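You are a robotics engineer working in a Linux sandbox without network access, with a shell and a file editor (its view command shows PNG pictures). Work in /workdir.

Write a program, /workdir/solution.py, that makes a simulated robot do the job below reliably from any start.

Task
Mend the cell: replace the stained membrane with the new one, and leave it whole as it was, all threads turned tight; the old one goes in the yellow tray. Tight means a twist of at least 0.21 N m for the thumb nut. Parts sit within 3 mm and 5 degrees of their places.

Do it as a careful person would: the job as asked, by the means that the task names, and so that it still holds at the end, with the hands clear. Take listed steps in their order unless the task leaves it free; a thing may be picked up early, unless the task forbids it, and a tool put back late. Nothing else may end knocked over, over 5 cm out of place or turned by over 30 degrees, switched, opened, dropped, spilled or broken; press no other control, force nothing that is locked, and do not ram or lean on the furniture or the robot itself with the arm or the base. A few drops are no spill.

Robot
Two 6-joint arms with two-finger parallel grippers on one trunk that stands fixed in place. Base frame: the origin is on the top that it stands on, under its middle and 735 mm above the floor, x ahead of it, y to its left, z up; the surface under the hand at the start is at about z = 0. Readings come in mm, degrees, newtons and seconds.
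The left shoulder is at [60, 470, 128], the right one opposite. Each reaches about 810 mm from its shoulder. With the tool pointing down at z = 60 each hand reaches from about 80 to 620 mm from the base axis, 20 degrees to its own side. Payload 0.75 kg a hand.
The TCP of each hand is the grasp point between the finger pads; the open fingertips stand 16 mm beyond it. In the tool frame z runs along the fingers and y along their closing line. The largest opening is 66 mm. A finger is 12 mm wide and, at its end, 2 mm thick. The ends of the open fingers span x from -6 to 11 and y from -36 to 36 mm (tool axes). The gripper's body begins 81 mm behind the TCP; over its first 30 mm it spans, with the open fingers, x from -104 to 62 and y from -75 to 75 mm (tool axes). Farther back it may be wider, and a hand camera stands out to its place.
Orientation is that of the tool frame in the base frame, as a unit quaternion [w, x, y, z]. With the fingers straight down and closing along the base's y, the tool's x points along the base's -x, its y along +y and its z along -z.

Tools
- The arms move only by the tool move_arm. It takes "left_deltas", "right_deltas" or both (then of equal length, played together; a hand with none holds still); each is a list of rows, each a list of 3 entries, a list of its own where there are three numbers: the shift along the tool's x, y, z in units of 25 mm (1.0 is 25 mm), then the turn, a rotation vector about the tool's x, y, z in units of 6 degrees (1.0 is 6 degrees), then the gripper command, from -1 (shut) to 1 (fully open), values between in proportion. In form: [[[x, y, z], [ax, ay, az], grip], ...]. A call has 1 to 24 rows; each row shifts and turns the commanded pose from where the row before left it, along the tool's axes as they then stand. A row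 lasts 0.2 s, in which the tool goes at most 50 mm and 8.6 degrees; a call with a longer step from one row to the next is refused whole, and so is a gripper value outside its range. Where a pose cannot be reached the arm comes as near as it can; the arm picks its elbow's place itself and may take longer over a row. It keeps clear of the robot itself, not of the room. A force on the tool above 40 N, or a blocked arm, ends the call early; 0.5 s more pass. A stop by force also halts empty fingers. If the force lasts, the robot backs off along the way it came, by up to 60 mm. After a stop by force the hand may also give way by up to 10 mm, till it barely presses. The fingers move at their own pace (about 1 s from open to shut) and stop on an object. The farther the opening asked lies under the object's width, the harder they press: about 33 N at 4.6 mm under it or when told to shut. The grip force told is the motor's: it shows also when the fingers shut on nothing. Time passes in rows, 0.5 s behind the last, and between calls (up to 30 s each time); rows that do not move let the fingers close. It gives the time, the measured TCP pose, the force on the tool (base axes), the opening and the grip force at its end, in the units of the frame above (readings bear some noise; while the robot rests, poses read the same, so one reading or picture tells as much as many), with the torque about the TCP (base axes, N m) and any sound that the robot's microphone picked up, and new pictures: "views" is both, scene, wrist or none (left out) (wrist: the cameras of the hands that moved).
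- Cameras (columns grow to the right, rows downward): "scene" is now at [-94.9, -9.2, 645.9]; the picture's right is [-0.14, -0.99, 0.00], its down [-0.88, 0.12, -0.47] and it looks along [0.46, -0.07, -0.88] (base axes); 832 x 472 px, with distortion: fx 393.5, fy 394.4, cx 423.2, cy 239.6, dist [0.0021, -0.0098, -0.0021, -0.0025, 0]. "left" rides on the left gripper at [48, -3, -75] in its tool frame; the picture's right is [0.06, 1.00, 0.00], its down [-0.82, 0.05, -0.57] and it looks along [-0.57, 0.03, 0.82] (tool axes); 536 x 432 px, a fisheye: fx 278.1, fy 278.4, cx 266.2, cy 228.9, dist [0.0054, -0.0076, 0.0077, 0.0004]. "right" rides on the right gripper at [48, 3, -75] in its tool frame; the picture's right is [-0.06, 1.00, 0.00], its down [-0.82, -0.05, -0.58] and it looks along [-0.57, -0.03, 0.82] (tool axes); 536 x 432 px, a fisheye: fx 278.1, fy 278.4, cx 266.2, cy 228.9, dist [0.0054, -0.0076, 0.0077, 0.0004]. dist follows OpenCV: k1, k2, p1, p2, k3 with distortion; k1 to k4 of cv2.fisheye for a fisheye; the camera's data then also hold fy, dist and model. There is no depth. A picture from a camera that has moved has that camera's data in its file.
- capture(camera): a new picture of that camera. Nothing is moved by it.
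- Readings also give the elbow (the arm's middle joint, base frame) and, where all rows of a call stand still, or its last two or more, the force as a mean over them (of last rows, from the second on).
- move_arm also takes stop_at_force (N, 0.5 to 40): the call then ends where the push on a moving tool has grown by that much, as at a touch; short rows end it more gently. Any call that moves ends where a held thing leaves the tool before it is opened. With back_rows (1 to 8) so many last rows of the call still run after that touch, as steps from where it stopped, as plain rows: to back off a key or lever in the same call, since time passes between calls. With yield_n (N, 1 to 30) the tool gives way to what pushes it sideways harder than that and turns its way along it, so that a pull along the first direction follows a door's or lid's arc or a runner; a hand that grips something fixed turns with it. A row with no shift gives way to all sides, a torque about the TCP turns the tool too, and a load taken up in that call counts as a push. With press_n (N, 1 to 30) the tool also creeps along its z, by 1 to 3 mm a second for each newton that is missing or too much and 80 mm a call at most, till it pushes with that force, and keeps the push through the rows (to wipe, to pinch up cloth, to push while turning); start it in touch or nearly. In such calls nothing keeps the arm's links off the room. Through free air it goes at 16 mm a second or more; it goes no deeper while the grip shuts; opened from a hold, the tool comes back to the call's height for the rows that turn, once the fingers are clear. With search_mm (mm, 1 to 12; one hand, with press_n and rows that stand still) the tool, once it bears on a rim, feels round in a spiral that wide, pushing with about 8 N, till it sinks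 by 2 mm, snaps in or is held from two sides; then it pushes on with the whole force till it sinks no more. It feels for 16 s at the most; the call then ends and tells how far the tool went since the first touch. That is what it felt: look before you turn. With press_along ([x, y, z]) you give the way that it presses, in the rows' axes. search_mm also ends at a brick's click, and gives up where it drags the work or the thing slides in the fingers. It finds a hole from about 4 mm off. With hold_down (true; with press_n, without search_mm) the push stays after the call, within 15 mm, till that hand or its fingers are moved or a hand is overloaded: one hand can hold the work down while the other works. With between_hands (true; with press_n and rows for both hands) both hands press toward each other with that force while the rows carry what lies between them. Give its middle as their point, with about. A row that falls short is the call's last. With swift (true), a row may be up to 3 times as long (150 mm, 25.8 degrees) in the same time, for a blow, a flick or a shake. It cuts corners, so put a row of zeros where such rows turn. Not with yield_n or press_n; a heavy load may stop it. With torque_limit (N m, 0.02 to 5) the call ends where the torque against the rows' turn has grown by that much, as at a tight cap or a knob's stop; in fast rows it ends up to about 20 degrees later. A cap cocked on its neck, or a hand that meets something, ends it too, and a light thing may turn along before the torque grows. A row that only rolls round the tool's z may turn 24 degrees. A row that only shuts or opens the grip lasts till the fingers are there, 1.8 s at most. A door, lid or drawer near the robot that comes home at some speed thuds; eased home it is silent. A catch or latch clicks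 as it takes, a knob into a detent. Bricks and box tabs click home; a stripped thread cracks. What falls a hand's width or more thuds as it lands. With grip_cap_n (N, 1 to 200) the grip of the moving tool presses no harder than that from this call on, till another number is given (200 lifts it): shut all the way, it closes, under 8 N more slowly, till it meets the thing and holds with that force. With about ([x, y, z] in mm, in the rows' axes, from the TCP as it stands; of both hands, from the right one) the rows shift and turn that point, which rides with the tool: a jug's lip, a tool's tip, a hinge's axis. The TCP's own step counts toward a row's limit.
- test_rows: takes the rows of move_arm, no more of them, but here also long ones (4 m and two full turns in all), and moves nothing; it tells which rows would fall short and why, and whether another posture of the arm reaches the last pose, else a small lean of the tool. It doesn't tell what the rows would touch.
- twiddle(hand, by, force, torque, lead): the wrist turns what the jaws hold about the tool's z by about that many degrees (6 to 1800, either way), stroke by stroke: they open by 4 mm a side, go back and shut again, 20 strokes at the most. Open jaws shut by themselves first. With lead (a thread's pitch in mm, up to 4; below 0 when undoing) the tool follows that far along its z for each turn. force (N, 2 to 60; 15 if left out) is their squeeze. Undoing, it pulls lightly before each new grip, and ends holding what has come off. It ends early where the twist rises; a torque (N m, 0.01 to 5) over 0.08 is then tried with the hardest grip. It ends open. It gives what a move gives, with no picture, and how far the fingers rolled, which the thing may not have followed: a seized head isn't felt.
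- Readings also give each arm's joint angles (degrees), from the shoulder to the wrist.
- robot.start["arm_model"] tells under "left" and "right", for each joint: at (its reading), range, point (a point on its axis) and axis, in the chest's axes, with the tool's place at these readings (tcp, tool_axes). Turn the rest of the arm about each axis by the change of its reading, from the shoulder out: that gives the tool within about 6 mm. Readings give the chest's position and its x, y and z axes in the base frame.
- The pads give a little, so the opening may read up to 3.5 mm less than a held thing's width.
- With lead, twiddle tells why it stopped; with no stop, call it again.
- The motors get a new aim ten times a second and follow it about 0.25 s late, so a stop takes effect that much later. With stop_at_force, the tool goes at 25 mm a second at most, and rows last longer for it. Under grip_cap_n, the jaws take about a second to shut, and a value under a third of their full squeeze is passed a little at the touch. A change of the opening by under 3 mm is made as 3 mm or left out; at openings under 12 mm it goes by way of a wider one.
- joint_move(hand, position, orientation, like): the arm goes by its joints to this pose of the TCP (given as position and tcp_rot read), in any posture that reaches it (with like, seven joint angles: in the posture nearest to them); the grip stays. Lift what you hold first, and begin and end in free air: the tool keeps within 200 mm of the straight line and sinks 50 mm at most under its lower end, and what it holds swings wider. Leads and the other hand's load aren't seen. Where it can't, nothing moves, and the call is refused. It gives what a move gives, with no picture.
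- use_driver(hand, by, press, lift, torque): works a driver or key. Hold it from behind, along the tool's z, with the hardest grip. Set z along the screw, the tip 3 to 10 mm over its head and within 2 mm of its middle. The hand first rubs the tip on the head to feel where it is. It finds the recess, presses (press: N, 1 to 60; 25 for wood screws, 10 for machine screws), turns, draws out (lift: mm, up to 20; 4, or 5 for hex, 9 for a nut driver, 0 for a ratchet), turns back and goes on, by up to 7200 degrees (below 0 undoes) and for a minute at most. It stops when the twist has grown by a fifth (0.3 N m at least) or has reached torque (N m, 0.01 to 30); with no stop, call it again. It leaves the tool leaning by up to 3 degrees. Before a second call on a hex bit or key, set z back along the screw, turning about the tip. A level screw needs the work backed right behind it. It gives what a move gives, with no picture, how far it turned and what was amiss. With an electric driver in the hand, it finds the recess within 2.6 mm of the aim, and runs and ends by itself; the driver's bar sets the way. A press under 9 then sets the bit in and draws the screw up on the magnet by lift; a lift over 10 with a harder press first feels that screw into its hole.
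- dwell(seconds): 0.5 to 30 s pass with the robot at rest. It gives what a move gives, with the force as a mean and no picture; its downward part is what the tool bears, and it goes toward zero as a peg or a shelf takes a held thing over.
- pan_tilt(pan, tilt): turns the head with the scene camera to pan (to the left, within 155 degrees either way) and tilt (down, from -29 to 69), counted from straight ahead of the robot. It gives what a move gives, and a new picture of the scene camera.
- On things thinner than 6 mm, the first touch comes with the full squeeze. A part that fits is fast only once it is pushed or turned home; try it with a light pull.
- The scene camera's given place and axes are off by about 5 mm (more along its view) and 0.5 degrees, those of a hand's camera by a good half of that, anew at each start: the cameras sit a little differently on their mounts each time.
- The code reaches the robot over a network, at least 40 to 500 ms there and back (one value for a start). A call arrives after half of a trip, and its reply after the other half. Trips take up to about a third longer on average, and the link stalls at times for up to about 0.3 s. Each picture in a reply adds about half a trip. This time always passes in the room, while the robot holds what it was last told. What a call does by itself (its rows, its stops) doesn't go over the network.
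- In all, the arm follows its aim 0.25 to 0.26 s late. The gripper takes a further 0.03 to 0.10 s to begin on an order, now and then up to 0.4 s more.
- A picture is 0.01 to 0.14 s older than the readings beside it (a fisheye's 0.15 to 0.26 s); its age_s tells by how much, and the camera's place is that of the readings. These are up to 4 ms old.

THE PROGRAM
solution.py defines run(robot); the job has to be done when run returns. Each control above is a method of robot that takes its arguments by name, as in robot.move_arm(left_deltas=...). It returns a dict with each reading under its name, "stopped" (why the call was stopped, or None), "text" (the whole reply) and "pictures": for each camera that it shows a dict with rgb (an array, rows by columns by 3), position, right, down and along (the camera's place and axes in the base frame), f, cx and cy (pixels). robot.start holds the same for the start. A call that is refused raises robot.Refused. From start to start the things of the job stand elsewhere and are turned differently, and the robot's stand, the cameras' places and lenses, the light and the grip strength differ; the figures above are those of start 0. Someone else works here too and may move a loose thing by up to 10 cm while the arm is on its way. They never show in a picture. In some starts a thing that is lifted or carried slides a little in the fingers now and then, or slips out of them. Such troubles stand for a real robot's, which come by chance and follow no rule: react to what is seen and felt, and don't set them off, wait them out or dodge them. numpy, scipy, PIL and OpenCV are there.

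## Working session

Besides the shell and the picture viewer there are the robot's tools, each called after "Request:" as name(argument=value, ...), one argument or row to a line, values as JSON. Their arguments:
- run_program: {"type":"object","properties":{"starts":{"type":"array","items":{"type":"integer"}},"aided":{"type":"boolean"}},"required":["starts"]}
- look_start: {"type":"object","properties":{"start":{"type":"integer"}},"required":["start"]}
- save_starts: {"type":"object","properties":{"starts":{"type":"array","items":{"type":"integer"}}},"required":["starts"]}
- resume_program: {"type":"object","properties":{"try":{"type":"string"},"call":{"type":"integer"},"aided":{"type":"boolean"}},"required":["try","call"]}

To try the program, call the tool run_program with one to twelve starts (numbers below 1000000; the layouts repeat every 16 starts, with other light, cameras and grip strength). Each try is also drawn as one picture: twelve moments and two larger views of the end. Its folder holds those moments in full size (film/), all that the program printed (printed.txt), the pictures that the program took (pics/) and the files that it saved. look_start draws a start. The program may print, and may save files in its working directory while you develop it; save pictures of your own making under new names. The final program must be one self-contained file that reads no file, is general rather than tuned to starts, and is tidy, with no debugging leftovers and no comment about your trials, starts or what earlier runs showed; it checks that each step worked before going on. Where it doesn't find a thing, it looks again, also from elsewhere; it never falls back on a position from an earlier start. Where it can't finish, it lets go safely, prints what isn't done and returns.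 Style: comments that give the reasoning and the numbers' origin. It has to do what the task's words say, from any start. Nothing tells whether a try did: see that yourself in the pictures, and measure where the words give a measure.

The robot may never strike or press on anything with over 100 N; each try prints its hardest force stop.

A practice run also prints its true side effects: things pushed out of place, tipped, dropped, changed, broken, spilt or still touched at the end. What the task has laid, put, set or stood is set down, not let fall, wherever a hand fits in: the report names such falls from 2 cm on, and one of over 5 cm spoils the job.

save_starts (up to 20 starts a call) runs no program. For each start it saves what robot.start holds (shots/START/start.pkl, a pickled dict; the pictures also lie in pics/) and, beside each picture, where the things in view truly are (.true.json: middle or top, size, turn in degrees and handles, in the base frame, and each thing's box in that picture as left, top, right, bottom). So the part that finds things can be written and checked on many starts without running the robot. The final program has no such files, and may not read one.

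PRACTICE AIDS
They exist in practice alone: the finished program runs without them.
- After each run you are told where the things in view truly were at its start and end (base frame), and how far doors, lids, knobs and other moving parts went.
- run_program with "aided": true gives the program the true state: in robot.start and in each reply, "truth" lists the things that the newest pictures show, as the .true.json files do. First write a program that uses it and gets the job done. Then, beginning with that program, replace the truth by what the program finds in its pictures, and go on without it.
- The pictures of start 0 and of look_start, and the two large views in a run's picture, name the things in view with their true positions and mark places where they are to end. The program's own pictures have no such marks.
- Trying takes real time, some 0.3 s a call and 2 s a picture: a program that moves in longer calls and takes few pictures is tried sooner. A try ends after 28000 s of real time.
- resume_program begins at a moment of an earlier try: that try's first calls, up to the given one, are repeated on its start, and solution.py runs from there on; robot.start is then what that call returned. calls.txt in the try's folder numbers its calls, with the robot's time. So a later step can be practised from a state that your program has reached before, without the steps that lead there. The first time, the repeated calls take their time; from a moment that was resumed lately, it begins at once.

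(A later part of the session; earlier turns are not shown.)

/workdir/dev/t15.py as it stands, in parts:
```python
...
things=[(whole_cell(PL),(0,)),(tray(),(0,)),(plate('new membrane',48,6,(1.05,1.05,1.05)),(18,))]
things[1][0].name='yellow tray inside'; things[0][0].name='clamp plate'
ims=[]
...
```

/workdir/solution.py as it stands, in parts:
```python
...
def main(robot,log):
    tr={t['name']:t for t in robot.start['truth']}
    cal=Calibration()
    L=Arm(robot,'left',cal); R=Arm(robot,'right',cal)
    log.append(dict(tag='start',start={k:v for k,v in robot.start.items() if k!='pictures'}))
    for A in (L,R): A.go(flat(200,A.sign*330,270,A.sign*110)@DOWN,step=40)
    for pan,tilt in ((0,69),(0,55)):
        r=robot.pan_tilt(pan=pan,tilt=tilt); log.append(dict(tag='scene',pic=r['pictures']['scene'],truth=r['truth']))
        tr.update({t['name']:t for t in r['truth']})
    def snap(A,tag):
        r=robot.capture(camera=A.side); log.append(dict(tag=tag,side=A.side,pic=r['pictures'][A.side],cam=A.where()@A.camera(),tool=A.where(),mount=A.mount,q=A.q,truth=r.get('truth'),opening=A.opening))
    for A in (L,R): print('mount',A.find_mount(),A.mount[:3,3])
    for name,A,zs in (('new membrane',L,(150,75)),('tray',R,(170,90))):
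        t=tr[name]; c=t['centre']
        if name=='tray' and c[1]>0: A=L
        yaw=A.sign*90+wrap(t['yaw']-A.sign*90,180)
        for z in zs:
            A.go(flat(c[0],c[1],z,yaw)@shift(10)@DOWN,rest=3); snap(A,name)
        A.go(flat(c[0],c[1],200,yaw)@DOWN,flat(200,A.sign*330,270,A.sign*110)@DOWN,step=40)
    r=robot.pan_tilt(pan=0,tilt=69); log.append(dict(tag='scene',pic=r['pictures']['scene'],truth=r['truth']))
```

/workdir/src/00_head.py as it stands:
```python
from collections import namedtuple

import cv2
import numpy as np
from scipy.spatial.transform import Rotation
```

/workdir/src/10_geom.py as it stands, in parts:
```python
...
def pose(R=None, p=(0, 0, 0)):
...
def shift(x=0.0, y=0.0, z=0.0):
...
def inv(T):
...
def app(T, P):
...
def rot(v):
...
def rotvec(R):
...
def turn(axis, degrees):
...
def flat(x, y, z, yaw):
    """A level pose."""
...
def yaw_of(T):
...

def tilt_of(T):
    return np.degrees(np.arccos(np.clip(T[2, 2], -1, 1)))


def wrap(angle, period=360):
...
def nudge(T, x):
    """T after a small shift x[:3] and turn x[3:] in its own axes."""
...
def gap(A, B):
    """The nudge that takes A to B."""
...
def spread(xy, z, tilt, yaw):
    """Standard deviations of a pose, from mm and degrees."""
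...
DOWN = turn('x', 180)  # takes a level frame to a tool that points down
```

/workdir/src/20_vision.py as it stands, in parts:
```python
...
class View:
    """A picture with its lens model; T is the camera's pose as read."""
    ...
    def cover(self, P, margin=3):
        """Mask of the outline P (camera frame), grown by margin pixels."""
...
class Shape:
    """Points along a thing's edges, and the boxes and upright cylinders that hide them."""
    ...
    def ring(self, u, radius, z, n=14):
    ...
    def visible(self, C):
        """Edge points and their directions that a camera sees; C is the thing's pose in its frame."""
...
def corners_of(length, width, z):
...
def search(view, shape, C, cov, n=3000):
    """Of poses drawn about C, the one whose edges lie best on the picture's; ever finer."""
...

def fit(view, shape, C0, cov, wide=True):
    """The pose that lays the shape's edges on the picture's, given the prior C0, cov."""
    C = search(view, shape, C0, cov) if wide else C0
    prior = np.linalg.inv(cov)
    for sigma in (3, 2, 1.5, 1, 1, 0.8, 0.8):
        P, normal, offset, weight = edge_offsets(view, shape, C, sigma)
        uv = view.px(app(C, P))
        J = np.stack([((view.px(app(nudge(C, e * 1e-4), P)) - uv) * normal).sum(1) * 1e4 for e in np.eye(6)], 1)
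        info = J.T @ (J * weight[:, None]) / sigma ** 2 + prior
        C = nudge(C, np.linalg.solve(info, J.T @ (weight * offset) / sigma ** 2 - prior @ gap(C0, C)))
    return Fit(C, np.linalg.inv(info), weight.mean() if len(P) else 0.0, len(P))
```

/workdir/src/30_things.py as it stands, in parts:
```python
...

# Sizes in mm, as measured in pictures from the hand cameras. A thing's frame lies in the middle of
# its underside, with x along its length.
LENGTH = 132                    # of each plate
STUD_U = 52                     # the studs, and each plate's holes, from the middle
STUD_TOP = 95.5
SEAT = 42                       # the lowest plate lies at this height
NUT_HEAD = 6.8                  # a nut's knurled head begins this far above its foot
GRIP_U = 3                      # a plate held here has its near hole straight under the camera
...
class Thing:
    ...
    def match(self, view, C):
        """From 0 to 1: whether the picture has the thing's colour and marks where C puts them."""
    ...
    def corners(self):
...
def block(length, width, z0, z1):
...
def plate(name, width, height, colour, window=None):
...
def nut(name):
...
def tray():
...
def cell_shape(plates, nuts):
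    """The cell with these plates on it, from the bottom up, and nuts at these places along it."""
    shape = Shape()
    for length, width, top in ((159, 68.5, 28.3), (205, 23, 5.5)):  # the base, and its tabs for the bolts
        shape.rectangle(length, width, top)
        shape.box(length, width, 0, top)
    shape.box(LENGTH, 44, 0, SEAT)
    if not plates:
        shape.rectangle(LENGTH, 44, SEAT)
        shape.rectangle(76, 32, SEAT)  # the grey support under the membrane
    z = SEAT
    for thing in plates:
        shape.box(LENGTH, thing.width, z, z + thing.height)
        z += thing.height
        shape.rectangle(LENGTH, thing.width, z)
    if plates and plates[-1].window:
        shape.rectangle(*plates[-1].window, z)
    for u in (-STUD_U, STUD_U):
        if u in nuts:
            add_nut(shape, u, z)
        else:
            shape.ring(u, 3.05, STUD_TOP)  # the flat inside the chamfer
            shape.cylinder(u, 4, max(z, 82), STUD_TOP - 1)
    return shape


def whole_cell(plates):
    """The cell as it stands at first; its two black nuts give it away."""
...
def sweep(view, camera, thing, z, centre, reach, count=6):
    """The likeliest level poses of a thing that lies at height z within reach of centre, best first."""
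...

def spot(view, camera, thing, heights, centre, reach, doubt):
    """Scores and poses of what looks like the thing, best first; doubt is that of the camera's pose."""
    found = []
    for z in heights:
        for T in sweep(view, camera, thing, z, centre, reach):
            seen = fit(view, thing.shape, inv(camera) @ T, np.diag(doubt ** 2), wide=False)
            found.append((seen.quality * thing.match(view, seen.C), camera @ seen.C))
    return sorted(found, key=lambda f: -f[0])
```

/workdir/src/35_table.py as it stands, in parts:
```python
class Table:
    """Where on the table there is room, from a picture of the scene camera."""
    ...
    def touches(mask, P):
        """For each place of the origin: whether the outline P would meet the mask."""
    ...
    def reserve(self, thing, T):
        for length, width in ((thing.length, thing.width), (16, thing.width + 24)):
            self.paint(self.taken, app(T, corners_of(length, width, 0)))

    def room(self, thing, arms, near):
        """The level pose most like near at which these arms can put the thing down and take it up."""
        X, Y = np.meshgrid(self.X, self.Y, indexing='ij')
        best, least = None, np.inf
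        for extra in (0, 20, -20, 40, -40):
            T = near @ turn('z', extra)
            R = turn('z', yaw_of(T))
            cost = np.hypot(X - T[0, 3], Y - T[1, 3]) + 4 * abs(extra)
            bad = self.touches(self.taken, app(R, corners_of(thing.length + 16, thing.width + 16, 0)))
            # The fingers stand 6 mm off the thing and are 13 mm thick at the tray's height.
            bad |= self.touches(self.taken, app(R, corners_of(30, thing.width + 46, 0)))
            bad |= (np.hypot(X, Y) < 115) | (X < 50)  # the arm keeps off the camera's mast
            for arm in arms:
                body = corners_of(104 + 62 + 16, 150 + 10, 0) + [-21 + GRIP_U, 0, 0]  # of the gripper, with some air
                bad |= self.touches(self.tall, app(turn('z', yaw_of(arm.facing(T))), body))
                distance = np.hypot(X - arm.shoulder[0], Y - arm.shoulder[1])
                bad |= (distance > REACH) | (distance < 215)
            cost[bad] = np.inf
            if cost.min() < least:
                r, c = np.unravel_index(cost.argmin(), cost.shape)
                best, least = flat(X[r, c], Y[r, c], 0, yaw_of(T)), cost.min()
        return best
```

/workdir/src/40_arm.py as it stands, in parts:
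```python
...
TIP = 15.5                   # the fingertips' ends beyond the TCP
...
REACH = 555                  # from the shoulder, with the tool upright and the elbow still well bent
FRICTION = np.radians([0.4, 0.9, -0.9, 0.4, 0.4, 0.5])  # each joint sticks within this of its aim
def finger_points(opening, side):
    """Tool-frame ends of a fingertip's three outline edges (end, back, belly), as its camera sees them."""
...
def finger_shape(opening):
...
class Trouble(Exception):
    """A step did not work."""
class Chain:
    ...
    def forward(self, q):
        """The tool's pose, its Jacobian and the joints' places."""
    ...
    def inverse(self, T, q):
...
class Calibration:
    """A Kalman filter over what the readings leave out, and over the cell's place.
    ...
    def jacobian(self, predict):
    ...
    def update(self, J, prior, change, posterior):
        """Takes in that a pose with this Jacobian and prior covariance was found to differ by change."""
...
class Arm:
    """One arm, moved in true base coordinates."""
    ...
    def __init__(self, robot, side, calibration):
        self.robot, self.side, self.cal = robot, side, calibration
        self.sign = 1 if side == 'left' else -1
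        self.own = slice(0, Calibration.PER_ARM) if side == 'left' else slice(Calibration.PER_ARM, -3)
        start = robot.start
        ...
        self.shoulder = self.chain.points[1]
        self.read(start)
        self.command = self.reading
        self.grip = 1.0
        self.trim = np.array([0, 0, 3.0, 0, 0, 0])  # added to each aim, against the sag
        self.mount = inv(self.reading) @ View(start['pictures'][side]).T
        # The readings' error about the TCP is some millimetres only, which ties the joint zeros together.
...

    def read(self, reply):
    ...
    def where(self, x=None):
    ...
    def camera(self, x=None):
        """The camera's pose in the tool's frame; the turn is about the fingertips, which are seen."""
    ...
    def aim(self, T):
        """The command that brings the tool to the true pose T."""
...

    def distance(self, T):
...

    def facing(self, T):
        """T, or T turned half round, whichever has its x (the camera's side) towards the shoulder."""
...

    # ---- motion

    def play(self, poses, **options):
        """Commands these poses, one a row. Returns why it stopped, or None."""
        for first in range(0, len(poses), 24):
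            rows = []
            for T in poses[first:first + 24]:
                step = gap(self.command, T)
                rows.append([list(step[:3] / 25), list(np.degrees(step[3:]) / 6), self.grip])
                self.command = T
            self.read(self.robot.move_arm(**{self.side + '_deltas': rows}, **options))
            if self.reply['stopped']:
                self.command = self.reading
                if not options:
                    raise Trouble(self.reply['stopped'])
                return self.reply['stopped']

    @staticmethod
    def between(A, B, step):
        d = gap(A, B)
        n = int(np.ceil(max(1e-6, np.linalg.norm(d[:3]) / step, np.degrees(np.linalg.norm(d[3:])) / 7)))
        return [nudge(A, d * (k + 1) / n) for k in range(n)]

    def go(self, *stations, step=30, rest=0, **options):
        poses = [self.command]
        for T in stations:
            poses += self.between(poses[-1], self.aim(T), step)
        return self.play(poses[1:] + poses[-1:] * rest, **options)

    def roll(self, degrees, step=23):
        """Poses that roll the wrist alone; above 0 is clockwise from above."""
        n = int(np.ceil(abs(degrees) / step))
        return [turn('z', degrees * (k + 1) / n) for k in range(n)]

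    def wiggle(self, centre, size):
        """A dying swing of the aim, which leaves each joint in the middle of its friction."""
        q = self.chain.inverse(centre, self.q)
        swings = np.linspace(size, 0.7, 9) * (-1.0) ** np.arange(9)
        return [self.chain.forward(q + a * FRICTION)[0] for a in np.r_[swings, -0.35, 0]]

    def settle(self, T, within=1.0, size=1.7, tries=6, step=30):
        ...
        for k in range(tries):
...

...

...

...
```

View /workdir/pics/m.png

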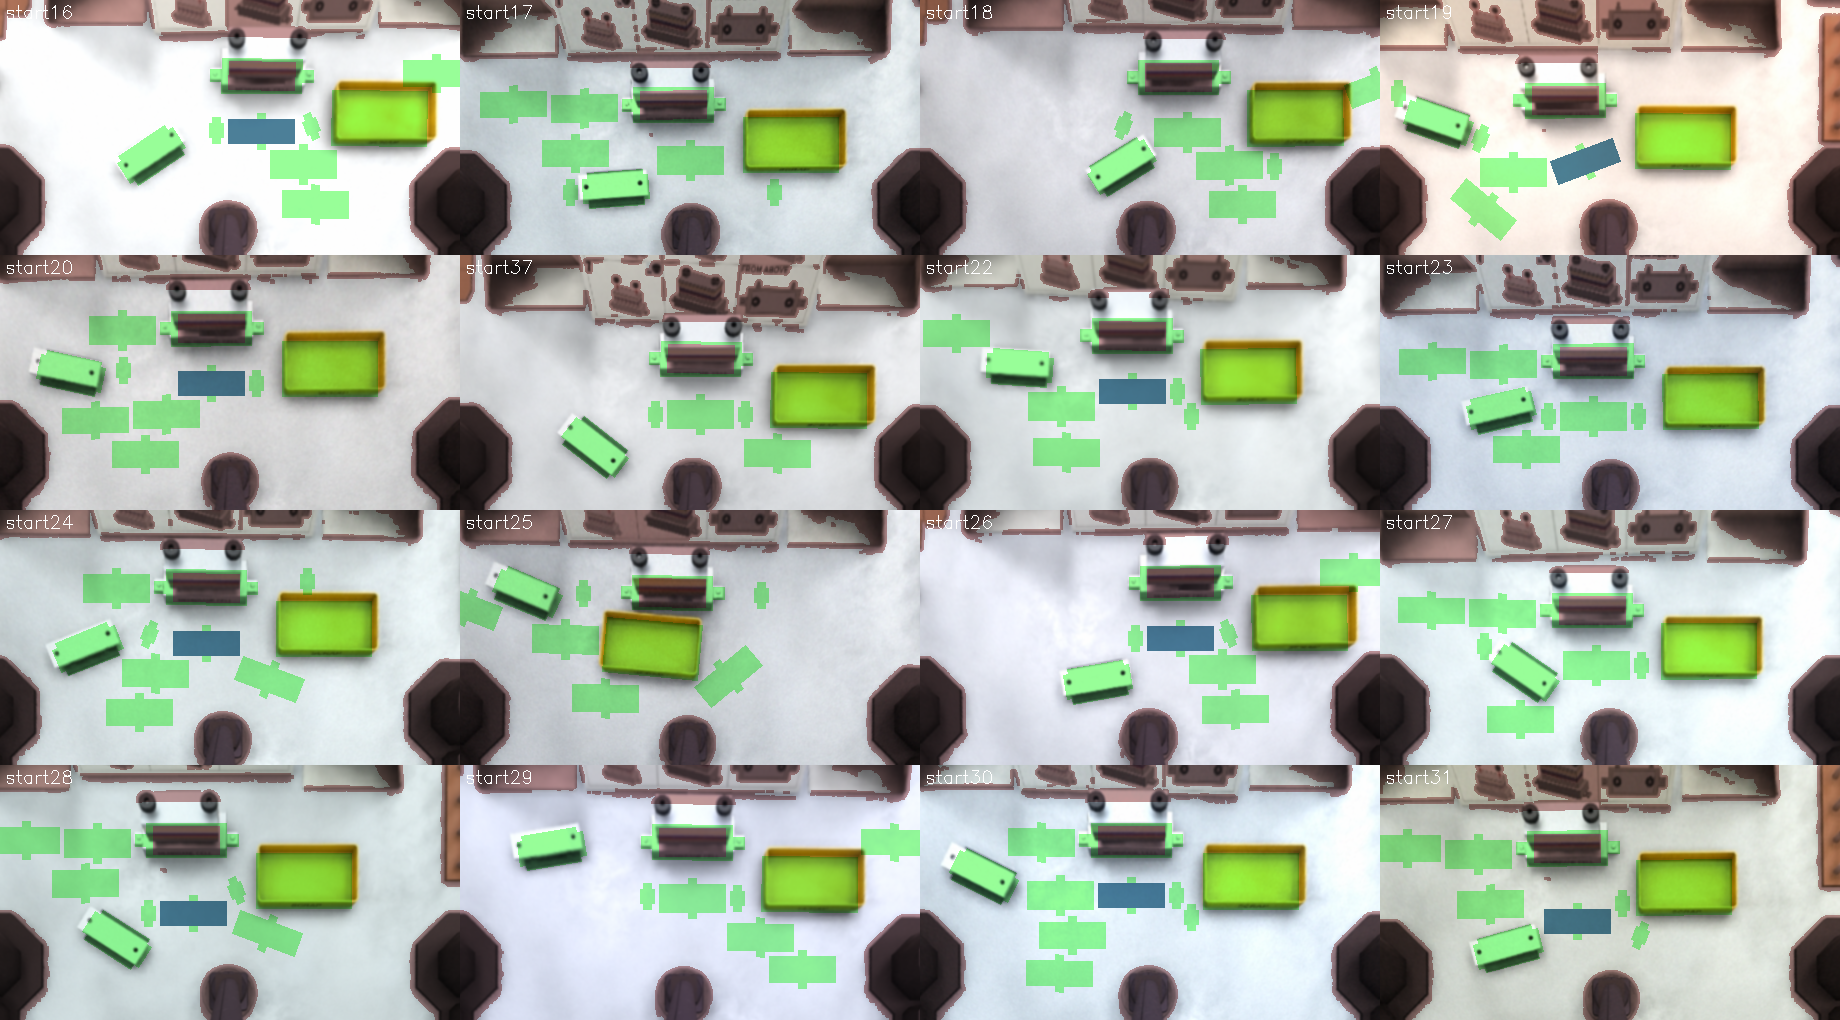

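```bash
cd /workdir; python3 - <<'E'
s=open('src/00_head.py').read()
s=s.replace("from collections import namedtuple\n","from collections import namedtuple\nfrom functools import partial\n")
open('src/00_head.py','w').write(s)

s=open('src/10_geom.py').read()
s=s.replace('''def tilt_of(T):''','''def levelled(T, z):
    return flat(T[0, 3], T[1, 3], z, yaw_of(T))


def like(T, other):
    """T, or T turned half round, whichever points more like the other; the things look the same both ways."""
    return T if T[:3, 0] @ other[:3, 0] >= 0 else T @ turn('z', 180)


def tilt_of(T):''')
open('src/10_geom.py','w').write(s)

s=open('src/20_vision.py').read()
s=s.replace('''def fit(view, shape, C0, cov, wide=True):
    """The pose that lays the shape's edges on the picture's, given the prior C0, cov."""
    C = search(view, shape, C0, cov) if wide else C0
''','''def fit(view, shape, C0, cov, start=None):
    """The pose that lays the shape's edges on the picture's, given the prior C0, cov."""
    C = search(view, shape, C0, cov) if start is None else start
''')
open('src/20_vision.py','w').write(s)

s=open('src/30_things.py').read()
s=s.replace("shape.ring(u, 3.05, STUD_TOP)  #","shape.ring(u, 3.05, STUD_TOP, 20)  #")
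a=s.index("def spot(")
s=s[:a]+'''def spot(view, camera, thing, heights, centre, reach, doubt):
    """Scores and poses of what looks like the thing, best first; doubt is that of the camera's pose."""
    found = []
    for z in heights:
        for T in sweep(view, camera, thing, z, centre, reach):
            C = inv(camera) @ T
            seen = fit(view, thing.shape, C, np.diag(doubt ** 2), start=C)
            found.append((seen.quality * thing.match(view, seen.C), camera @ seen.C, z))
    return sorted(found, key=lambda f: -f[0])


'''
open('src/30_things.py','w').write(s)

s=open('src/35_table.py').read()
s=s.replace("corners_of(thing.length + 16, thing.width + 16, 0)","corners_of(thing.length + 24, thing.width + 24, 0)")
s=s.replace("""            # The fingers stand 6 mm off the thing and are 13 mm thick at the tray's height.
            bad |= self.touches(self.taken, app(R, corners_of(30, thing.width + 46, 0)))""","""            # The fingers stand 6 mm off the thing and are 17 mm thick at the pile's height.
            bad |= self.touches(self.taken, app(R, corners_of(44, thing.width + 60, 0)))""")
s=s.replace("corners_of(104 + 62 + 16, 150 + 10, 0)","corners_of(104 + 62 + 20, 150 + 20, 0)")
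s=s.replace("""        for length, width in ((thing.length, thing.width), (16, thing.width + 24)):""","""        for length, width in ((thing.length, thing.width), (20, thing.width + 36)):""")
open('src/35_table.py','w').write(s)

s=open('src/40_arm.py').read()
a=s.index("    # ---- motion")
s=s[:a]+'''    # ---- motion

    def play(self, poses, **options):
        """Commands these poses, one a row. Returns why it stopped, or None."""
        for first in range(0, len(poses), 24):
            rows = []
            for T in poses[first:first + 24]:
                step = gap(self.command, T)
                rows.append([list(step[:3] / 25), list(np.degrees(step[3:]) / 6), self.grip])
                self.command = T
            stopped = self.read(self.robot.move_arm(**{self.side + '_deltas': rows}, **options))['stopped']
            if stopped:
                self.command = self.reading
                if 'torque_limit' not in options:
                    raise Trouble(stopped)
                return stopped

    @staticmethod
    def between(A, B, step):
        d = gap(A, B)
        n = int(np.ceil(max(1e-6, np.linalg.norm(d[:3]) / step, np.degrees(np.linalg.norm(d[3:])) / 7)))
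        return [nudge(A, d * (k + 1) / n) for k in range(n)]

    def past_friction(self, goal, before):
        """The command that makes each joint that comes from before stop at the goal, not short of it."""
        q = self.chain.inverse(goal, self.q)
        way = q - self.chain.inverse(before, self.q)
        return self.chain.forward(q + np.abs(FRICTION) * np.clip(way / np.radians(0.15), -1, 1))[0]

    def go(self, *stations, step=30, rest=0):
        """Straight through these true poses."""
        if abs(wrap(self.roll_at(stations[0])) - self.roll_at()) > 120:  # the short way may cross the wrist's stop
            self.roll(wrap(self.roll_at(stations[0])) - self.roll_at())
        poses, before = [self.command], self.reading
        for T in stations:
            goal = self.aim(T)
            poses += self.between(poses[-1], self.past_friction(goal, before @ self.sag()), step)
            before = goal @ inv(self.sag())
        self.play(poses[1:] + poses[-1:] * rest)

    def sag(self):
        """From the pose as read to the command that would hold it there, in the tool's frame."""
        return inv(self.reading) @ pose(rot(self.trim[3:]) @ self.reading[:3, :3], self.reading[:3, 3] + self.trim[:3])

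    def roll_at(self, T=None):
        """The last joint's angle, now or at the pose T."""
        return np.degrees((self.q if T is None else self.chain.inverse(T, self.q))[5])

    def roll(self, degrees, step=23, rise=0.0, **options):
        """Rolls the wrist; above 0 is clockwise from above."""
        n = max(1, int(np.ceil(abs(degrees) / step)))
        return self.play([shift(z=rise * k / n) @ self.command @ turn('z', degrees * k / n) for k in range(1, n + 1)], **options)

    def wiggle(self, centre, size):
        """A dying swing of the aim, which leaves each joint in the middle of its friction."""
        q = self.chain.inverse(centre, self.q)
        swings = np.linspace(size, 0.7, 9) * (-1.0) ** np.arange(9)
        return [self.chain.forward(q + a * FRICTION)[0] for a in np.r_[swings, -0.35, 0]]

    def error(self, T):
        """The shift and turn, in base axes, from where the tool is to T."""
        now = self.where()
        return np.r_[T[:3, 3] - now[:3, 3], rotvec(T[:3, :3] @ now[:3, :3].T)]

    def settle(self, T, across=1.0, along=1.5, tries=6, size=1.4):
        """Goes to T and corrects until the readings agree, sideways and in height. Tells whether they do."""
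        for k in range(tries):
            goal = self.aim(T)
            self.play(self.between(self.command, goal, 10) + self.wiggle(goal, size))
            error = self.error(T)
            # A turn counts by what it comes to at a plate's holes.
            if np.hypot(*error[:2]) + STUD_U * abs(error[5]) < across and abs(error[2]) < along:
                return True
            self.trim = np.clip(self.trim + error * (0.9 if k == 0 else 0.55), -self.MOST_TRIM, self.MOST_TRIM)
        return False

    def jaws(self, opening=None, **options):
        """Sets the opening, or shuts; without options to a later move."""
        self.grip = float(np.clip(opening / 33 - 1, -1, 1))
        self.play([self.command] * 2, **options)

    # ---- sight

    def eye(self):
        return self.where() @ self.camera()

    def picture(self):
        view = View(self.robot.capture(camera=self.side)['pictures'][self.side])
        rows, cols = np.indices((view.h, view.w))
        view.blind = np.hypot(cols - view.c[0], rows - view.c[1]) > 285  # the fisheye's rim
        for side in (-1, 1):
            a, b, c, d, e = finger_points(self.opening, side)
            outline = [a, c, c + 2 * (d - c), [14, side * 120, -20], [-20, side * 120, -70], b + 2.2 * (e - b), b]
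            view.blind |= view.cover(app(inv(self.camera()), outline))
        return view

    def find_mount(self):
        """Places the camera by the fingertips in its picture."""
        view = View(self.robot.capture(camera=self.side)['pictures'][self.side])
        found = fit(view, finger_shape(self.opening), inv(self.mount), np.diag(spread(3, 3, 0.25, 0.25) ** 2))
        if found.quality > 0.7:
            self.mount = inv(found.C)
        return found.quality > 0.7

    def look(self, view, shape, T, doubt, near=None, least=0.4):
        """The true pose of a thing believed at T, or None. T may be a function of the filter's state."""
        place = T if callable(T) else lambda x: T
        C0, J = self.cal.jacobian(lambda x: inv(self.where(x) @ self.camera(x)) @ place(x))
        # What the filter's model leaves over is about 0.3 mm and 0.1 degrees.
        prior = J @ self.cal.cov @ J.T + np.diag(doubt ** 2 + spread(0.3, 0.3, 0.1, 0.1) ** 2)
        start = C0 if np.diag(prior)[:3].max() < 0.7 ** 2 else None
        if near is not None:
            start = search(view, shape, inv(self.eye()) @ near, np.diag(spread(1.5, 3, 2, 1) ** 2))
        found = fit(view, shape, C0, prior, start)
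        change = gap(C0, found.C)
        if found.quality < least or found.count < 10 or change @ np.linalg.solve(prior, change) > 40:
            return None
        self.cal.update(J, prior, change, found.cov)
        return self.eye() @ found.C


'''
s=s.replace('''    def jaws(self, opening=None, **options):
        """Sets the opening, or shuts; without options to a later move."""
        self.grip = float(np.clip(opening / 33 - 1, -1, 1))
''','''    def set_jaws(self, opening):
        """For the moves to come."""
        self.grip = float(np.clip(opening / 33 - 1, -1, 1))

    def jaws(self, opening, **options):
        self.set_jaws(opening)
''')
s=s.replace('''        self.grip = 1.0
''','''        self.grip = 1.0
        self.held, self.hold = None, None  # the thing in the fingers, and its pose in the tool's frame
''')
open('src/40_arm.py','w').write(s)
E
cat > src/50_job.py <<'E'
# ---------------------------------------------------------------- the job

CLEAR = 114         # fingertips and what they hold travel at this height, over the nuts (102)
PITCH = 1.5         # of the studs' thread
ROLL = 165          # the wrist rolls 175 degrees either way


class Job:
    def __init__(self, robot):
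        self.robot, self.cal = robot, Calibration()
        self.arms = [Arm(robot, side, self.cal) for side in ('left', 'right')]
        self.old = plate('stained membrane', 48, 6, (0.93, 0.83, 0.63), (88, 40))
        self.new = plate('new membrane', 48, 6, (1.05, 1.05, 1.05))
        self.covers = [plate('seal frame', 50, 6, (1.0, 0.39, 0.31), (76, 32)),
                       plate('feed spacer', 52, 7, (0.27, 0.48, 0.94), (76, 32)),
                       plate('cover block', 54, 16, (0.95, 0.92, 0.8)),
                       plate('clamp plate', 56, 8, (0.85, 0.86, 0.87))]
        self.nuts = {u: nut('thumb nut') for u in (STUD_U, -STUD_U)}
        self.tray = tray()
        self.stack = [self.old] + self.covers   # the plates on the cell, from the bottom up
        self.screwed = set(self.nuts)           # the studs that have their nut
        self.pile = []                          # the plates laid aside, from the bottom up
        self.rest = None                        # where the new membrane's rest is
        self.places = {}                        # spots kept free: name -> (thing, arms, pose)
        self.scene_fix = np.eye(4)
        self.at_work, self.knows_cell = None, []

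    def steps(self):
        steps = [('find the cell, the tray and the new membrane', self.survey)]
        steps += [('take off a thumb nut', partial(self.nut_off, u)) for u in self.nuts]
        steps += [('take off the ' + p.name, partial(self.plate_off, p)) for p in self.covers[::-1]]
        steps += [('lay the stained membrane in the tray', self.scrap)]
        steps += [('put on the ' + p.name, partial(self.plate_on, p)) for p in [self.new] + self.covers]
        steps += [('screw on a thumb nut', partial(self.nut_on, u)) for u in self.nuts]
        steps += [('tighten a thumb nut', partial(self.tighten, u)) for u in self.nuts]
        return steps

    # ---- getting about

    def nearest(self, T):
        return min(self.arms, key=lambda arm: arm.distance(T))

    def arm_for(self, source, goal):
        """An arm that reaches both places, the one nearer to the cell first; or None."""
        arms = sorted(self.arms, key=lambda arm: arm.distance(self.cal.cell()))
        return next((arm for arm in arms if max(arm.distance(source), arm.distance(goal)) < REACH), None)

    def travel(self, arm, T, rest=3):
        """To the tool pose T, over everything on the table."""
        if self.at_work not in (None, arm):
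            self.park(self.at_work)
        self.at_work = arm
        now = arm.where()
        under = TIP if arm.held is None else max(TIP, app(arm.hold, arm.held.corners())[:, 2].max())
        stations = [T]
        if np.linalg.norm(T[:2, 3] - now[:2, 3]) > 25:
            a, b = (shift(z=max(0, CLEAR + under - P[2, 3])) @ P for P in (now, T))
            way = b[:2, 3] - a[:2, 3]
            closest = a[:2, 3] + np.clip(-a[:2, 3] @ way / (way @ way), 0, 1) * way
            stations = [a, b, T]
            if np.linalg.norm(closest) < 110:  # round the camera's mast
                stations.insert(1, pose(b[:3, :3], (130, closest[1], b[2, 3])))
        arm.go(*stations, rest=rest)

    def park(self, arm):
        """To its own side, where it hides nothing from the scene camera."""
        self.at_work = arm
        self.travel(arm, flat(200, arm.sign * 330, 270, arm.sign * 110) @ DOWN, rest=0)
        self.at_work = None

    # ---- looking

    def scene(self):
        view = View(self.robot.capture(camera='scene')['pictures']['scene'])
        return view, self.scene_fix @ view.T

    def seek(self, thing, heights, least):
        """Looks for a thing all over the table, ahead and then to both sides."""
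        for pan in (0, 25, -25):
            view = View(self.robot.pan_tilt(pan=pan, tilt=69)['pictures']['scene'])
            score, T, z = spot(view, self.scene_fix @ view.T, thing, heights, (200, 0), 420, spread(2, 1, 0.5, 2))[0]
            if score > least:
                break
        if pan:
            self.robot.pan_tilt(pan=0, tilt=69)
        if score <= least:
            raise Trouble('the %s is not to be seen' % thing.name)
        thing.T = levelled(T if thing.T is None else like(T, thing.T), z)

    def survey(self):
        for arm in self.arms:
            self.park(arm)
        cell = whole_cell(self.stack)
        self.seek(cell, [0], 0.38)
        self.seek(self.tray, [0], 0.3)
        self.seek(self.new, [18, 0], 0.25)
        self.new.T = like(self.new.T, cell.T)
        self.rest = levelled(self.new.T, 0)
        self.cal.x[-3:] = cell.T[0, 3], cell.T[1, 3], yaw_of(cell.T)
        for arm in {self.nearest(self.stud(u)) for u in self.nuts} | {self.nearest(cell.T)}:
            self.learn_cell(arm)
        # The scene camera is off by up to 15 mm, but much alike for all things.
        self.scene_fix = shift(*(self.cal.cell() - cell.T)[:3, 3])
        self.tray.T, self.new.T, self.rest = (self.scene_fix @ T for T in (self.tray.T, self.new.T, self.rest))
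        self.plan_places()

    def stud(self, u):
        return self.cal.cell() @ shift(u)

    def height(self):
        return SEAT + sum(p.height for p in self.stack)

    def look_at_cell(self, arm, view, doubt=np.zeros(6), near=None):
        return arm.look(view, cell_shape(self.stack, self.screwed), self.cal.cell, doubt, near)

    def learn_cell(self, arm):
        """Looks at the cell from several sides, which tells its place and this arm's errors."""
        good = 0
        for u, v, z, yaw in ((40, 0, 185, 0), (70, 0, 135, 0), (40, 40, 135, 30), (40, -30, 150, -30), (15, 0, 135, 0)):
            self.travel(arm, arm.facing(self.cal.cell()) @ flat(u, arm.sign * v, z, arm.sign * yaw) @ DOWN)
            arm.mounted = arm.mounted or arm.find_mount()
            view, near = arm.picture(), None
            if not good and arm not in self.knows_cell and self.screwed == set(self.nuts):
                _, near, _ = spot(view, arm.eye(), whole_cell(self.stack), [0], self.cal.x[-3:-1], 60, spread(3, 6, 3, 3))[0]
                near = like(near, self.cal.cell())
            good += self.look_at_cell(arm, view, near=near) is not None
        if good < 3 or not arm.mounted:
            raise Trouble('the %s hand does not make out the cell' % arm.side)
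        self.knows_cell.append(arm)

    def low_things(self):
        """The corners of what is known to lie on the table."""
        loose = [self.tray, self.old, self.new] + self.covers + [n for u, n in self.nuts.items() if u not in self.screwed]
        lying = [t for t in loose if t not in self.stack and not any(t is arm.held for arm in self.arms)]
        return [app(t.T, t.corners()) for t in lying] + [app(self.rest, block(110, 70, 0, 18))]

    def plan_places(self):
        """Keeps spots free: one that both arms reach, one for the pile and one for each nut."""
        cell = self.cal.cell()
        wanted = [('between', self.new, self.arms, cell)]
        if self.arm_for(cell, self.tray.T) and self.arm_for(self.new.T, cell):
            wanted = []
        wanted += [('pile', self.covers[-1], [self.nearest(cell)], cell)]
        wanted += [(u, n, [self.nearest(self.stud(u))], self.stud(u)) for u, n in self.nuts.items()]
        table = Table(*self.scene(), cell, self.low_things())
        for name, thing, arms, near in wanted:
            T = table.room(thing, arms, near)
            if T is not None:
                self.places[name] = thing, T
                table.reserve(thing, T)

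    def room(self, name, thing, arms):
        """The spot kept under this name if it is still free, else the nearest that is."""
        near = self.places.pop(name, (thing, self.cal.cell()))[1]
        table = Table(*self.scene(), self.cal.cell(), self.low_things())
        free = table.room(thing, arms, near)
        for other, T in self.places.values():
            table.reserve(other, T)
        T = table.room(thing, arms, near)
        if free is None:
            raise Trouble('there is no room for the ' + thing.name)
        return free if T is None else T

    def find(self, arm, thing):
        """Finds a thing that should lie about under the hand camera."""
        view = arm.picture()
        heights = {round(thing.T[2, 3]), 0}
        score, T, z = spot(view, arm.eye(), thing, heights, thing.T[:2, 3], 130, spread(3, 3, 2, 3))[0]
        if score < 0.25:
            return False
        if thing.length == thing.width:
            T = T @ turn('z', yaw_of(thing.T) - yaw_of(T))
        T = like(T, thing.T)
        T = arm.look(view, thing.shape, levelled(T, z), spread(10, 0.3, 0.3, 5), near=T)
        if T is not None:
            thing.T = levelled(T, z)
        return T is not None

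    def look_again(self, arm, thing):
        """Whether the thing still lies where it did; takes its place more exactly."""
        view = arm.picture()
        T = arm.look(view, thing.shape, thing.T, spread(2.5, 0.3, 0.3, 2))
        if T is None or thing.match(view, inv(arm.eye()) @ T) < 0.3:
            return False
        thing.T = levelled(T, thing.T[2, 3])
        return True

    def measure(self, arm, view=None):
        """Takes the pose of the held thing in the fingers, which may have slid along them or pitched."""
        view, thing = view or arm.picture(), arm.held
        for scale in (1, 4):
            # The jaws fix it across them, so it can only shift along x and z and turn about y.
            doubt = np.r_[1.5 * scale, 0.7, 1.2 * scale, np.radians([1, 1.5 * scale, 0.7])]
            found = fit(view, thing.shape, inv(arm.camera()) @ arm.hold, np.diag(doubt ** 2))
            if found.quality > 0.4 and thing.match(view, found.C) > 0.3:
                arm.hold = arm.camera() @ found.C
                return
        raise Trouble('the %s is not to be seen in the fingers' % thing.name)

    # ---- taking and putting

    @staticmethod
    def grip_pose(arm, thing, T):
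        if thing.length == thing.width:
            return arm.facing(T) @ shift(z=NUT_HEAD + TIP) @ DOWN
        # The tips stay above whatever the plate lies on.
        return arm.facing(T) @ shift(GRIP_U, 0, max(1.5, thing.height - 10) + TIP) @ DOWN

    def shut_on(self, arm, thing, T):
        """Grips the thing at T from just above it."""
        G = self.grip_pose(arm, thing, T)
        arm.go(shift(z=3) @ G, step=8)
        arm.settle(G, across=2.0, along=0.7, tries=7)
        if np.abs(arm.error(G)[:3]).max() > 2.5:
            raise Trouble('the fingers do not get down beside the ' + thing.name)
        arm.jaws(0)
        # The pads give by up to 3.5 mm.
        if not -3.5 < arm.opening - thing.width < 0.6:
            raise Trouble('the fingers have missed the ' + thing.name)
        arm.held, arm.hold = thing, inv(G) @ T
        arm.hold[[0, 2], 3] = (inv(arm.where()) @ T)[[0, 2], 3]

    def take(self, arm, thing):
        """Takes up a thing from the table."""
        arm.set_jaws(thing.width + 14)
        self.travel(arm, shift(z=max(70, CLEAR + TIP - self.grip_pose(arm, thing, thing.T)[2, 3])) @ self.grip_pose(arm, thing, thing.T))
        arm.mounted = arm.mounted or arm.find_mount()
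        if not self.find(arm, thing):
            raise Trouble('the %s is not where it was' % thing.name)
        for above in (50, 20):
            self.travel(arm, shift(z=above) @ self.grip_pose(arm, thing, thing.T))
            if not self.look_again(arm, thing):
                raise Trouble('the %s has been moved' % thing.name)
        self.shut_on(arm, thing, thing.T)
        arm.go(shift(z=35) @ arm.where(), step=10, rest=2)
        self.measure(arm)

    def take_from_cell(self, arm, thing):
        if arm not in self.knows_cell:
            self.learn_cell(arm)
        arm.set_jaws(thing.width + 14)
        for u, z in ((60, 135), (GRIP_U + 10, 125)):
            self.travel(arm, arm.facing(self.cal.cell()) @ shift(u, 0, z) @ DOWN)
            seen = self.look_at_cell(arm, arm.picture())
        if seen is None:
            raise Trouble('the cell does not look as it should')
        thing.T = self.cal.cell() @ shift(z=self.height() - thing.height)
        self.shut_on(arm, thing, thing.T)
        self.stack.remove(thing)
        arm.go(shift(z=CLEAR - thing.T[2, 3]) @ self.grip_pose(arm, thing, thing.T), step=6, rest=2)
        self.measure(arm)

    def held_pose(self, arm):
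        return arm.where() @ arm.hold

    def lower(self, arm, T):
        """Lowers the held thing until it rests at T."""
        for beyond in (1.5, 4, 7):
            arm.go(shift(z=-beyond) @ T @ inv(arm.hold), step=4, rest=1)
            if self.held_pose(arm)[2, 3] < T[2, 3] + 1.2:
                return
        raise Trouble('the %s does not go down to its place' % arm.held.name)

    def release(self, arm, T):
        thing = arm.held
        thing.T = levelled(self.held_pose(arm), T[2, 3])
        # The arm's push is taken back first, or the fingers would sink as they open.
        arm.play(arm.between(arm.command, arm.aim(arm.where()), 10))
        arm.jaws(thing.width + 10)
        arm.held = None

    def put(self, arm, T):
        """Sets the held thing down at T."""
        thing, T = arm.held, like(T, self.held_pose(arm))
        self.travel(arm, shift(z=35) @ T @ inv(arm.hold))
        self.measure(arm)
        arm.go(shift(z=9) @ T @ inv(arm.hold), step=8)
        arm.settle(shift(z=6) @ T @ inv(arm.hold), across=1.5, along=2, tries=3)
        self.lower(arm, T)
        self.release(arm, T)
        arm.go(shift(z=40) @ arm.where(), step=10, rest=3)
        if not self.look_again(arm, thing):
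            raise Trouble('the %s does not lie as it was put' % thing.name)

    # ---- the plates

    def plate_off(self, thing):
        arm = self.nearest(self.cal.cell())
        self.take_from_cell(arm, thing)
        if self.pile:
            T = self.pile[-1].T @ shift(z=self.pile[-1].height)
        else:
            T = self.room('pile', thing, [arm])
        self.put(arm, T)
        self.pile.append(thing)

    def scrap(self):
        cell = self.cal.cell()
        arm = self.arm_for(cell, self.tray.T)
        self.take_from_cell(arm or self.nearest(cell), self.old)
        if arm is None:
            self.put(self.nearest(cell), self.room('between', self.old, self.arms))
            arm = self.nearest(self.tray.T)
            self.take(arm, self.old)
        self.seek(self.tray, [0], 0.3)
        self.put(arm, self.tray.T @ shift(z=4))

    def plate_on(self, thing):
        cell = self.cal.cell()
        arm = self.arm_for(thing.T, cell)
        if arm is None:
            self.take(self.nearest(thing.T), thing)
            self.put(self.at_work, self.room('between', thing, self.arms))
            arm = self.nearest(cell)
        if not self.stack:
            arm.set_jaws(66)
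            self.learn_cell(arm)
        self.take(arm, thing)
        if thing in self.pile:
            self.pile.remove(thing)
        self.onto_studs(arm)
        self.slide_home(arm)

    def sight_stud(self, arm):
        """Measures the held plate and, through its near hole, the stud. Returns the cell's pose."""
        view, thing = arm.picture(), arm.held
        self.measure(arm, view)
        C = inv(arm.camera()) @ arm.hold
        hidden = np.zeros_like(view.blind)
        hole = ~hidden
        for z in (0, thing.height):
            rim = Shape()
            rim.ring(STUD_U * np.sign(arm.hold[0, 0]), 4.6, z)
            hole &= view.cover(app(C, rim.P), 0)
            hidden |= view.cover(app(C, corners_of(LENGTH, thing.width, z)))
        view.blind |= hidden & ~hole
        # The plate's weight bends the arm a little further than the filter knows.
        seen = self.look_at_cell(arm, view, spread(0.6, 0.3, 0, 0))
        return like(self.cal.cell() if seen is None else levelled(seen, 0), self.held_pose(arm))

    def onto_studs(self, arm):
        cell = like(self.cal.cell(), self.held_pose(arm))
        self.travel(arm, cell @ shift(z=CLEAR) @ inv(arm.hold))
        self.measure(arm)
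        for attempt in range(8):
            arm.settle(cell @ shift(z=STUD_TOP + 7) @ inv(arm.hold), across=1.0, along=2, tries=3)
            cell = self.sight_stud(arm)
            arm.settle(cell @ shift(z=STUD_TOP + 4) @ inv(arm.hold), across=0.6, along=2, tries=5)
            for depth in (1, 5):
                goal = arm.aim(cell @ shift(z=STUD_TOP - depth) @ inv(arm.hold))
                arm.play(arm.between(arm.command, goal, 10) + arm.wiggle(goal, 1.4))
            if self.held_pose(arm)[2, 3] < STUD_TOP - 3:
                return
            arm.go(cell @ shift(z=STUD_TOP + 7) @ inv(arm.hold), step=6, rest=2)
            self.measure(arm)
        raise Trouble('the %s does not go onto the studs' % arm.held.name)

    def slide_home(self, arm):
        thing = arm.held
        T = like(self.cal.cell(), self.held_pose(arm)) @ shift(z=self.height())
        self.lower(arm, T)
        self.release(arm, T)
        self.stack.append(thing)
        arm.go(arm.facing(T) @ shift(GRIP_U, 0, CLEAR + TIP - T[2, 3]) @ DOWN, step=10, rest=3)
        view = arm.picture()
        seen = arm.look(view, thing.shape, T, spread(0.8, 0.4, 0.3, 0.6))
        if seen is None or thing.match(view, inv(arm.eye()) @ seen) < 0.3:
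            raise Trouble('the %s does not lie on the cell as it should' % thing.name)

    # ---- the nuts

    def onto_nut(self, arm, u):
        """Brings the open fingers round the nut on this stud. Returns the tool's pose."""
        arm.set_jaws(42)
        G = self.grip_pose(arm, self.nuts[u], self.stud(u) @ shift(z=self.height()))
        self.travel(arm, shift(z=26) @ G)
        self.look_at_cell(arm, arm.picture(), spread(0.5, 0, 0, 0.4))
        G = self.grip_pose(arm, self.nuts[u], self.stud(u) @ shift(z=self.height() + 1))
        arm.go(shift(z=4) @ G, step=8)
        arm.settle(G, across=1.0, along=1.5)
        return G

    def nut_off(self, u):
        arm, thing = self.nearest(self.stud(u)), self.nuts[u]
        G = self.onto_nut(arm, u)
        home, centre = arm.roll_at(), arm.aim(G)
        for stroke in range(14):
            arm.roll(ROLL - arm.roll_at())
            arm.jaws(0)
            low = arm.where()[2, 3]
            # Told to rise by 16 mm, the soft arm pulls with some 10 N; only a free nut lets it.
            arm.play([shift(z=16) @ arm.command])
            arm.roll(-2 * ROLL)
            if arm.where()[2, 3] > low + 6:
                break
            arm.play([shift(z=-16 + PITCH * 2 * ROLL / 360) @ arm.command])
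            arm.jaws(40)
        else:
            raise Trouble('a thumb nut does not come off')
        self.screwed.remove(u)
        arm.held, arm.hold = thing, inv(self.grip_pose(arm, thing, G @ DOWN)) @ G @ DOWN
        arm.play([shift(z=12) @ arm.command])
        arm.roll(home - arm.roll_at())
        self.measure(arm)
        self.put(arm, self.room(u, thing, [arm]))

    def nut_on(self, u):
        raise Trouble('not written')

    def tighten(self, u):
        raise Trouble('not written')


E
sed -i 's/        self.held, self.hold = None, None /        self.mounted = False\n        self.held, self.hold = None, None /' src/40_arm.py
cat > dev/harness.py <<'E'
# ======== development harness (not part of the final program)
import os, traceback, time as _time
LOG=[]; STATE=dict(calls=0,t=0.,truth={},n=0)
class Proxy:
    def __init__(s,robot): s.r=robot; s.start=robot.start; s.Refused=robot.Refused
    def __getattr__(s,name):
        f=getattr(s.r,name)
        def call(**k):
            STATE['calls']+=1
            r=f(**k); STATE['t']=r.get('time_s',STATE['t'])
            if r.get('truth'): STATE['truth']=r['truth']
            if r.get('pictures'): STATE['pic']=list(r['pictures'].values())[0]
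            if r.get('stopped'): say('STOPPED',r['stopped'])
            for l in r.get('text','').split('\n'):
                if 'sound' in l.lower() or 'heard' in l.lower() or 'short' in l.lower(): say('TEXT',l[:200])
            return r
        return call
def say(*a): print('[%d %.0f]'%(STATE['calls'],STATE['t']),*a)
def d6(d): return '%s %s'%(np.round(d[:3],1),np.round(np.degrees(d[3:]),1))
def truth_of(name,near):
    c=[t for t in STATE['truth'] if t['name']==name and 'centre' in t]
    if not c: return ''
    t=min(c,key=lambda t:np.linalg.norm(np.array(t['centre'][:2])-near[:2,3])); return 'true %s z%s yaw %s tilt %s'%(t['centre'][:2],t['foot_top_z'][0],t['yaw'],t['tilt'])
_fit=fit
def fit(view,shape,C0,cov,start=None):
    f=_fit(view,shape,C0,cov,start); STATE['fit']=(f,C0,cov,shape,view); return f
def keep(tag,arm,ok,**k):
    f,C0,cov,shape,view=STATE['fit']
    LOG.append(dict(tag=tag,call=STATE['calls'],ok=ok,side=arm.side,pic={a:b for a,b in STATE['pic'].items() if a!='rgb'},C=f.C,C0=C0,cov=cov,quality=f.quality,P=shape.visible(f.C)[0].astype(np.float32),
        q=arm.q,where=arm.where(),camera=arm.camera(),mount=arm.mount,opening=arm.opening,hold=arm.hold,truth=[t for t in STATE['truth'] if any(w in t['name'] for w in('membrane','nut','frame','feed','block','clamp','tray'))],**k))
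def patch(cls,name):
    def deco(g):
        f=getattr(cls,name); setattr(cls,name,lambda s,*a,**k:g(f,s,*a,**k))
    return deco
@patch(Arm,'look')
def _(f,s,view,shape,T,*a,**k):
    r=f(s,view,shape,T,*a,**k); ft,C0,cov,_,_=STATE['fit']; d=gap(C0,ft.C)
    say('  look','cell' if callable(T) else 'thing','OK' if r is not None else 'FAIL','q %.2f n %d chi %.0f'%(ft.quality,ft.count,d@np.linalg.solve(cov,d)),d6(d),'' if r is None else r[:3,3].round(1))
    keep('cell' if callable(T) else 'thing',s,r is not None); return r
@patch(Arm,'settle')
def _(f,s,T,*a,**k):
    c=STATE['calls']; r=f(s,T,*a,**k); say('  settle',r,STATE['calls']-c,'err',d6(s.error(T)),'trim',d6(s.trim)); return r
@patch(Arm,'find_mount')
def _(f,s):
    r=f(s); say('  mount',r,'%.2f'%STATE['fit'][0].quality,s.mount[:3,3].round(1)); return r
@patch(Arm,'jaws')
def _(f,s,o,**k):
    r=f(s,o,**k); say('  jaws',o,'->',s.opening,s.reply[s.side+'_finger_force'],'at',s.where()[:3,3].round(1),'F',s.force,'Mz',s.moment[2]); return r
@patch(Arm,'roll')
def _(f,s,d,*a,**k):
    r=f(s,d,*a,**k); say('  roll %.0f -> %.1f'%(d,s.roll_at()),'at',s.where()[:3,3].round(1),'F',s.force,'Mz',s.moment[2],'open',s.opening); return r
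@patch(Job,'measure')
def _(f,s,arm,*a,**k):
    H=arm.hold; ok=False
    try: r=f(s,arm,*a,**k); ok=True; return r
    finally:
        ft=STATE['fit'][0]; say('  measure',arm.held.name,'OK' if ok else 'FAIL','q %.2f m %.2f'%(ft.quality,arm.held.match(STATE['fit'][4],ft.C)),d6(gap(H,arm.hold)),'at',s.held_pose(arm)[:3,3].round(1),truth_of(arm.held.name,s.held_pose(arm))); keep('held',arm,ok,name=arm.held.name)
_spot=spot
def spot(view,camera,thing,*a,**k):
    r=_spot(view,camera,thing,*a,**k); far=[x[0] for x in r if np.linalg.norm(x[1][:2,3]-r[0][1][:2,3])>25]
    say('  spot',thing.name,'%.2f (%.2f)'%(r[0][0],max(far,default=0)),r[0][1][:3,3].round(1),'yaw %.1f z %g'%(yaw_of(r[0][1]),r[0][2]),truth_of(thing.name,r[0][1])); return r
@patch(Job,'lower')
def _(f,s,arm,T):
    c=STATE['calls']
    try: return f(s,arm,T)
    finally: say('  lower',STATE['calls']-c,d6(gap(T,s.held_pose(arm))),'F',arm.force)
@patch(Job,'room')
def _(f,s,*a):
    r=f(s,*a); say('  room',a[0],r[:2,3],round(yaw_of(r))); return r
def checkpoint(job,k):
    r=job.robot; job.robot=None; rep=[a.reply for a in job.arms]
    for a in job.arms: a.robot=None; a.reply=None
    def plain(o,seen):
        if isinstance(o,(Thing,Arm,Job,Calibration,Chain,Shape)):
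            if id(o) not in seen: seen[id(o)]=None; seen[id(o)]=(type(o).__name__,{n:plain(v,seen) for n,v in o.__dict__.items()})
            return ('REF',id(o))
        if isinstance(o,(list,tuple)): return type(o)(plain(v,seen) for v in o)
        if isinstance(o,dict): return {n:plain(v,seen) for n,v in o.items()}
        return o
    seen={}; root=plain(job,seen)
    pickle.dump((root,seen,k,STATE['calls']),open('ck_%s.pkl'%k,'wb'))
    job.robot=r
    for a,x in zip(job.arms,rep): a.robot=r; a.reply=x
def restore(path,robot):
    root,seen,k,calls=pickle.load(open(path,'rb')); objs={i:object.__new__(globals()[v[0]]) for i,v in seen.items()}
    def build(o):
        if isinstance(o,tuple) and len(o)==2 and isinstance(o[0],str) and o[0]=='REF': return objs[o[1]]
        if isinstance(o,(list,tuple)): return type(o)(build(v) for v in o)
        if isinstance(o,dict): return {n:build(v) for n,v in o.items()}
        return o
    for i,v in seen.items(): objs[i].__dict__.update(build(v[1]))
    job=build(root); job.robot=robot
    for a in job.arms: a.robot=robot
    STATE['calls']=calls; return job,k
def run(robot):
    robot=Proxy(robot)
    try:
        if RESUME: job,first=restore('/workdir/runs/'+RESUME,robot)
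        else: job,first=Job(robot),0
        if 'experiment' in globals(): return experiment(job)
        for k,(what,step) in enumerate(job.steps()):
            if k<first: continue
            if k>first or not RESUME: checkpoint(job,k)
            say('STEP',k,what); step()
        say('DONE')
    except Exception: say('EXC',traceback.format_exc()[-1500:])
    finally: pickle.dump(LOG,open('log.pkl','wb'))
E
cat > dev/build.sh <<'E'
#!/bin/bash
# usage: build.sh [resume ck path or -] [extra files]
cd /workdir; r=${1:--}; shift
{ cat src/*.py dev/dbg.py; if [ "$r" = - ]; then echo "RESUME=None"; else echo "RESUME='$r'"; fi; cat dev/harness.py "$@"; } > solution.py
python3 -c "exec(open('solution.py').read())" && echo built
E
chmod +x dev/build.sh; dev/build.sh; python3 -m pyflakes solution.py 2>/dev/null | head; head -12 runs/007_start0/calls.txt
```

```text
built
1 2.9 s move_arm
2 6.9 s move_arm
3 7.2 s capture
4 8.2 s capture
5 11.1 s move_arm
6 11.4 s capture
7 13.8 s move_arm
8 14.1 s capture
9 16.1 s move_arm
10 16.4 s capture
11 17.9 s move_arm
12 21.6 s move_arm
```

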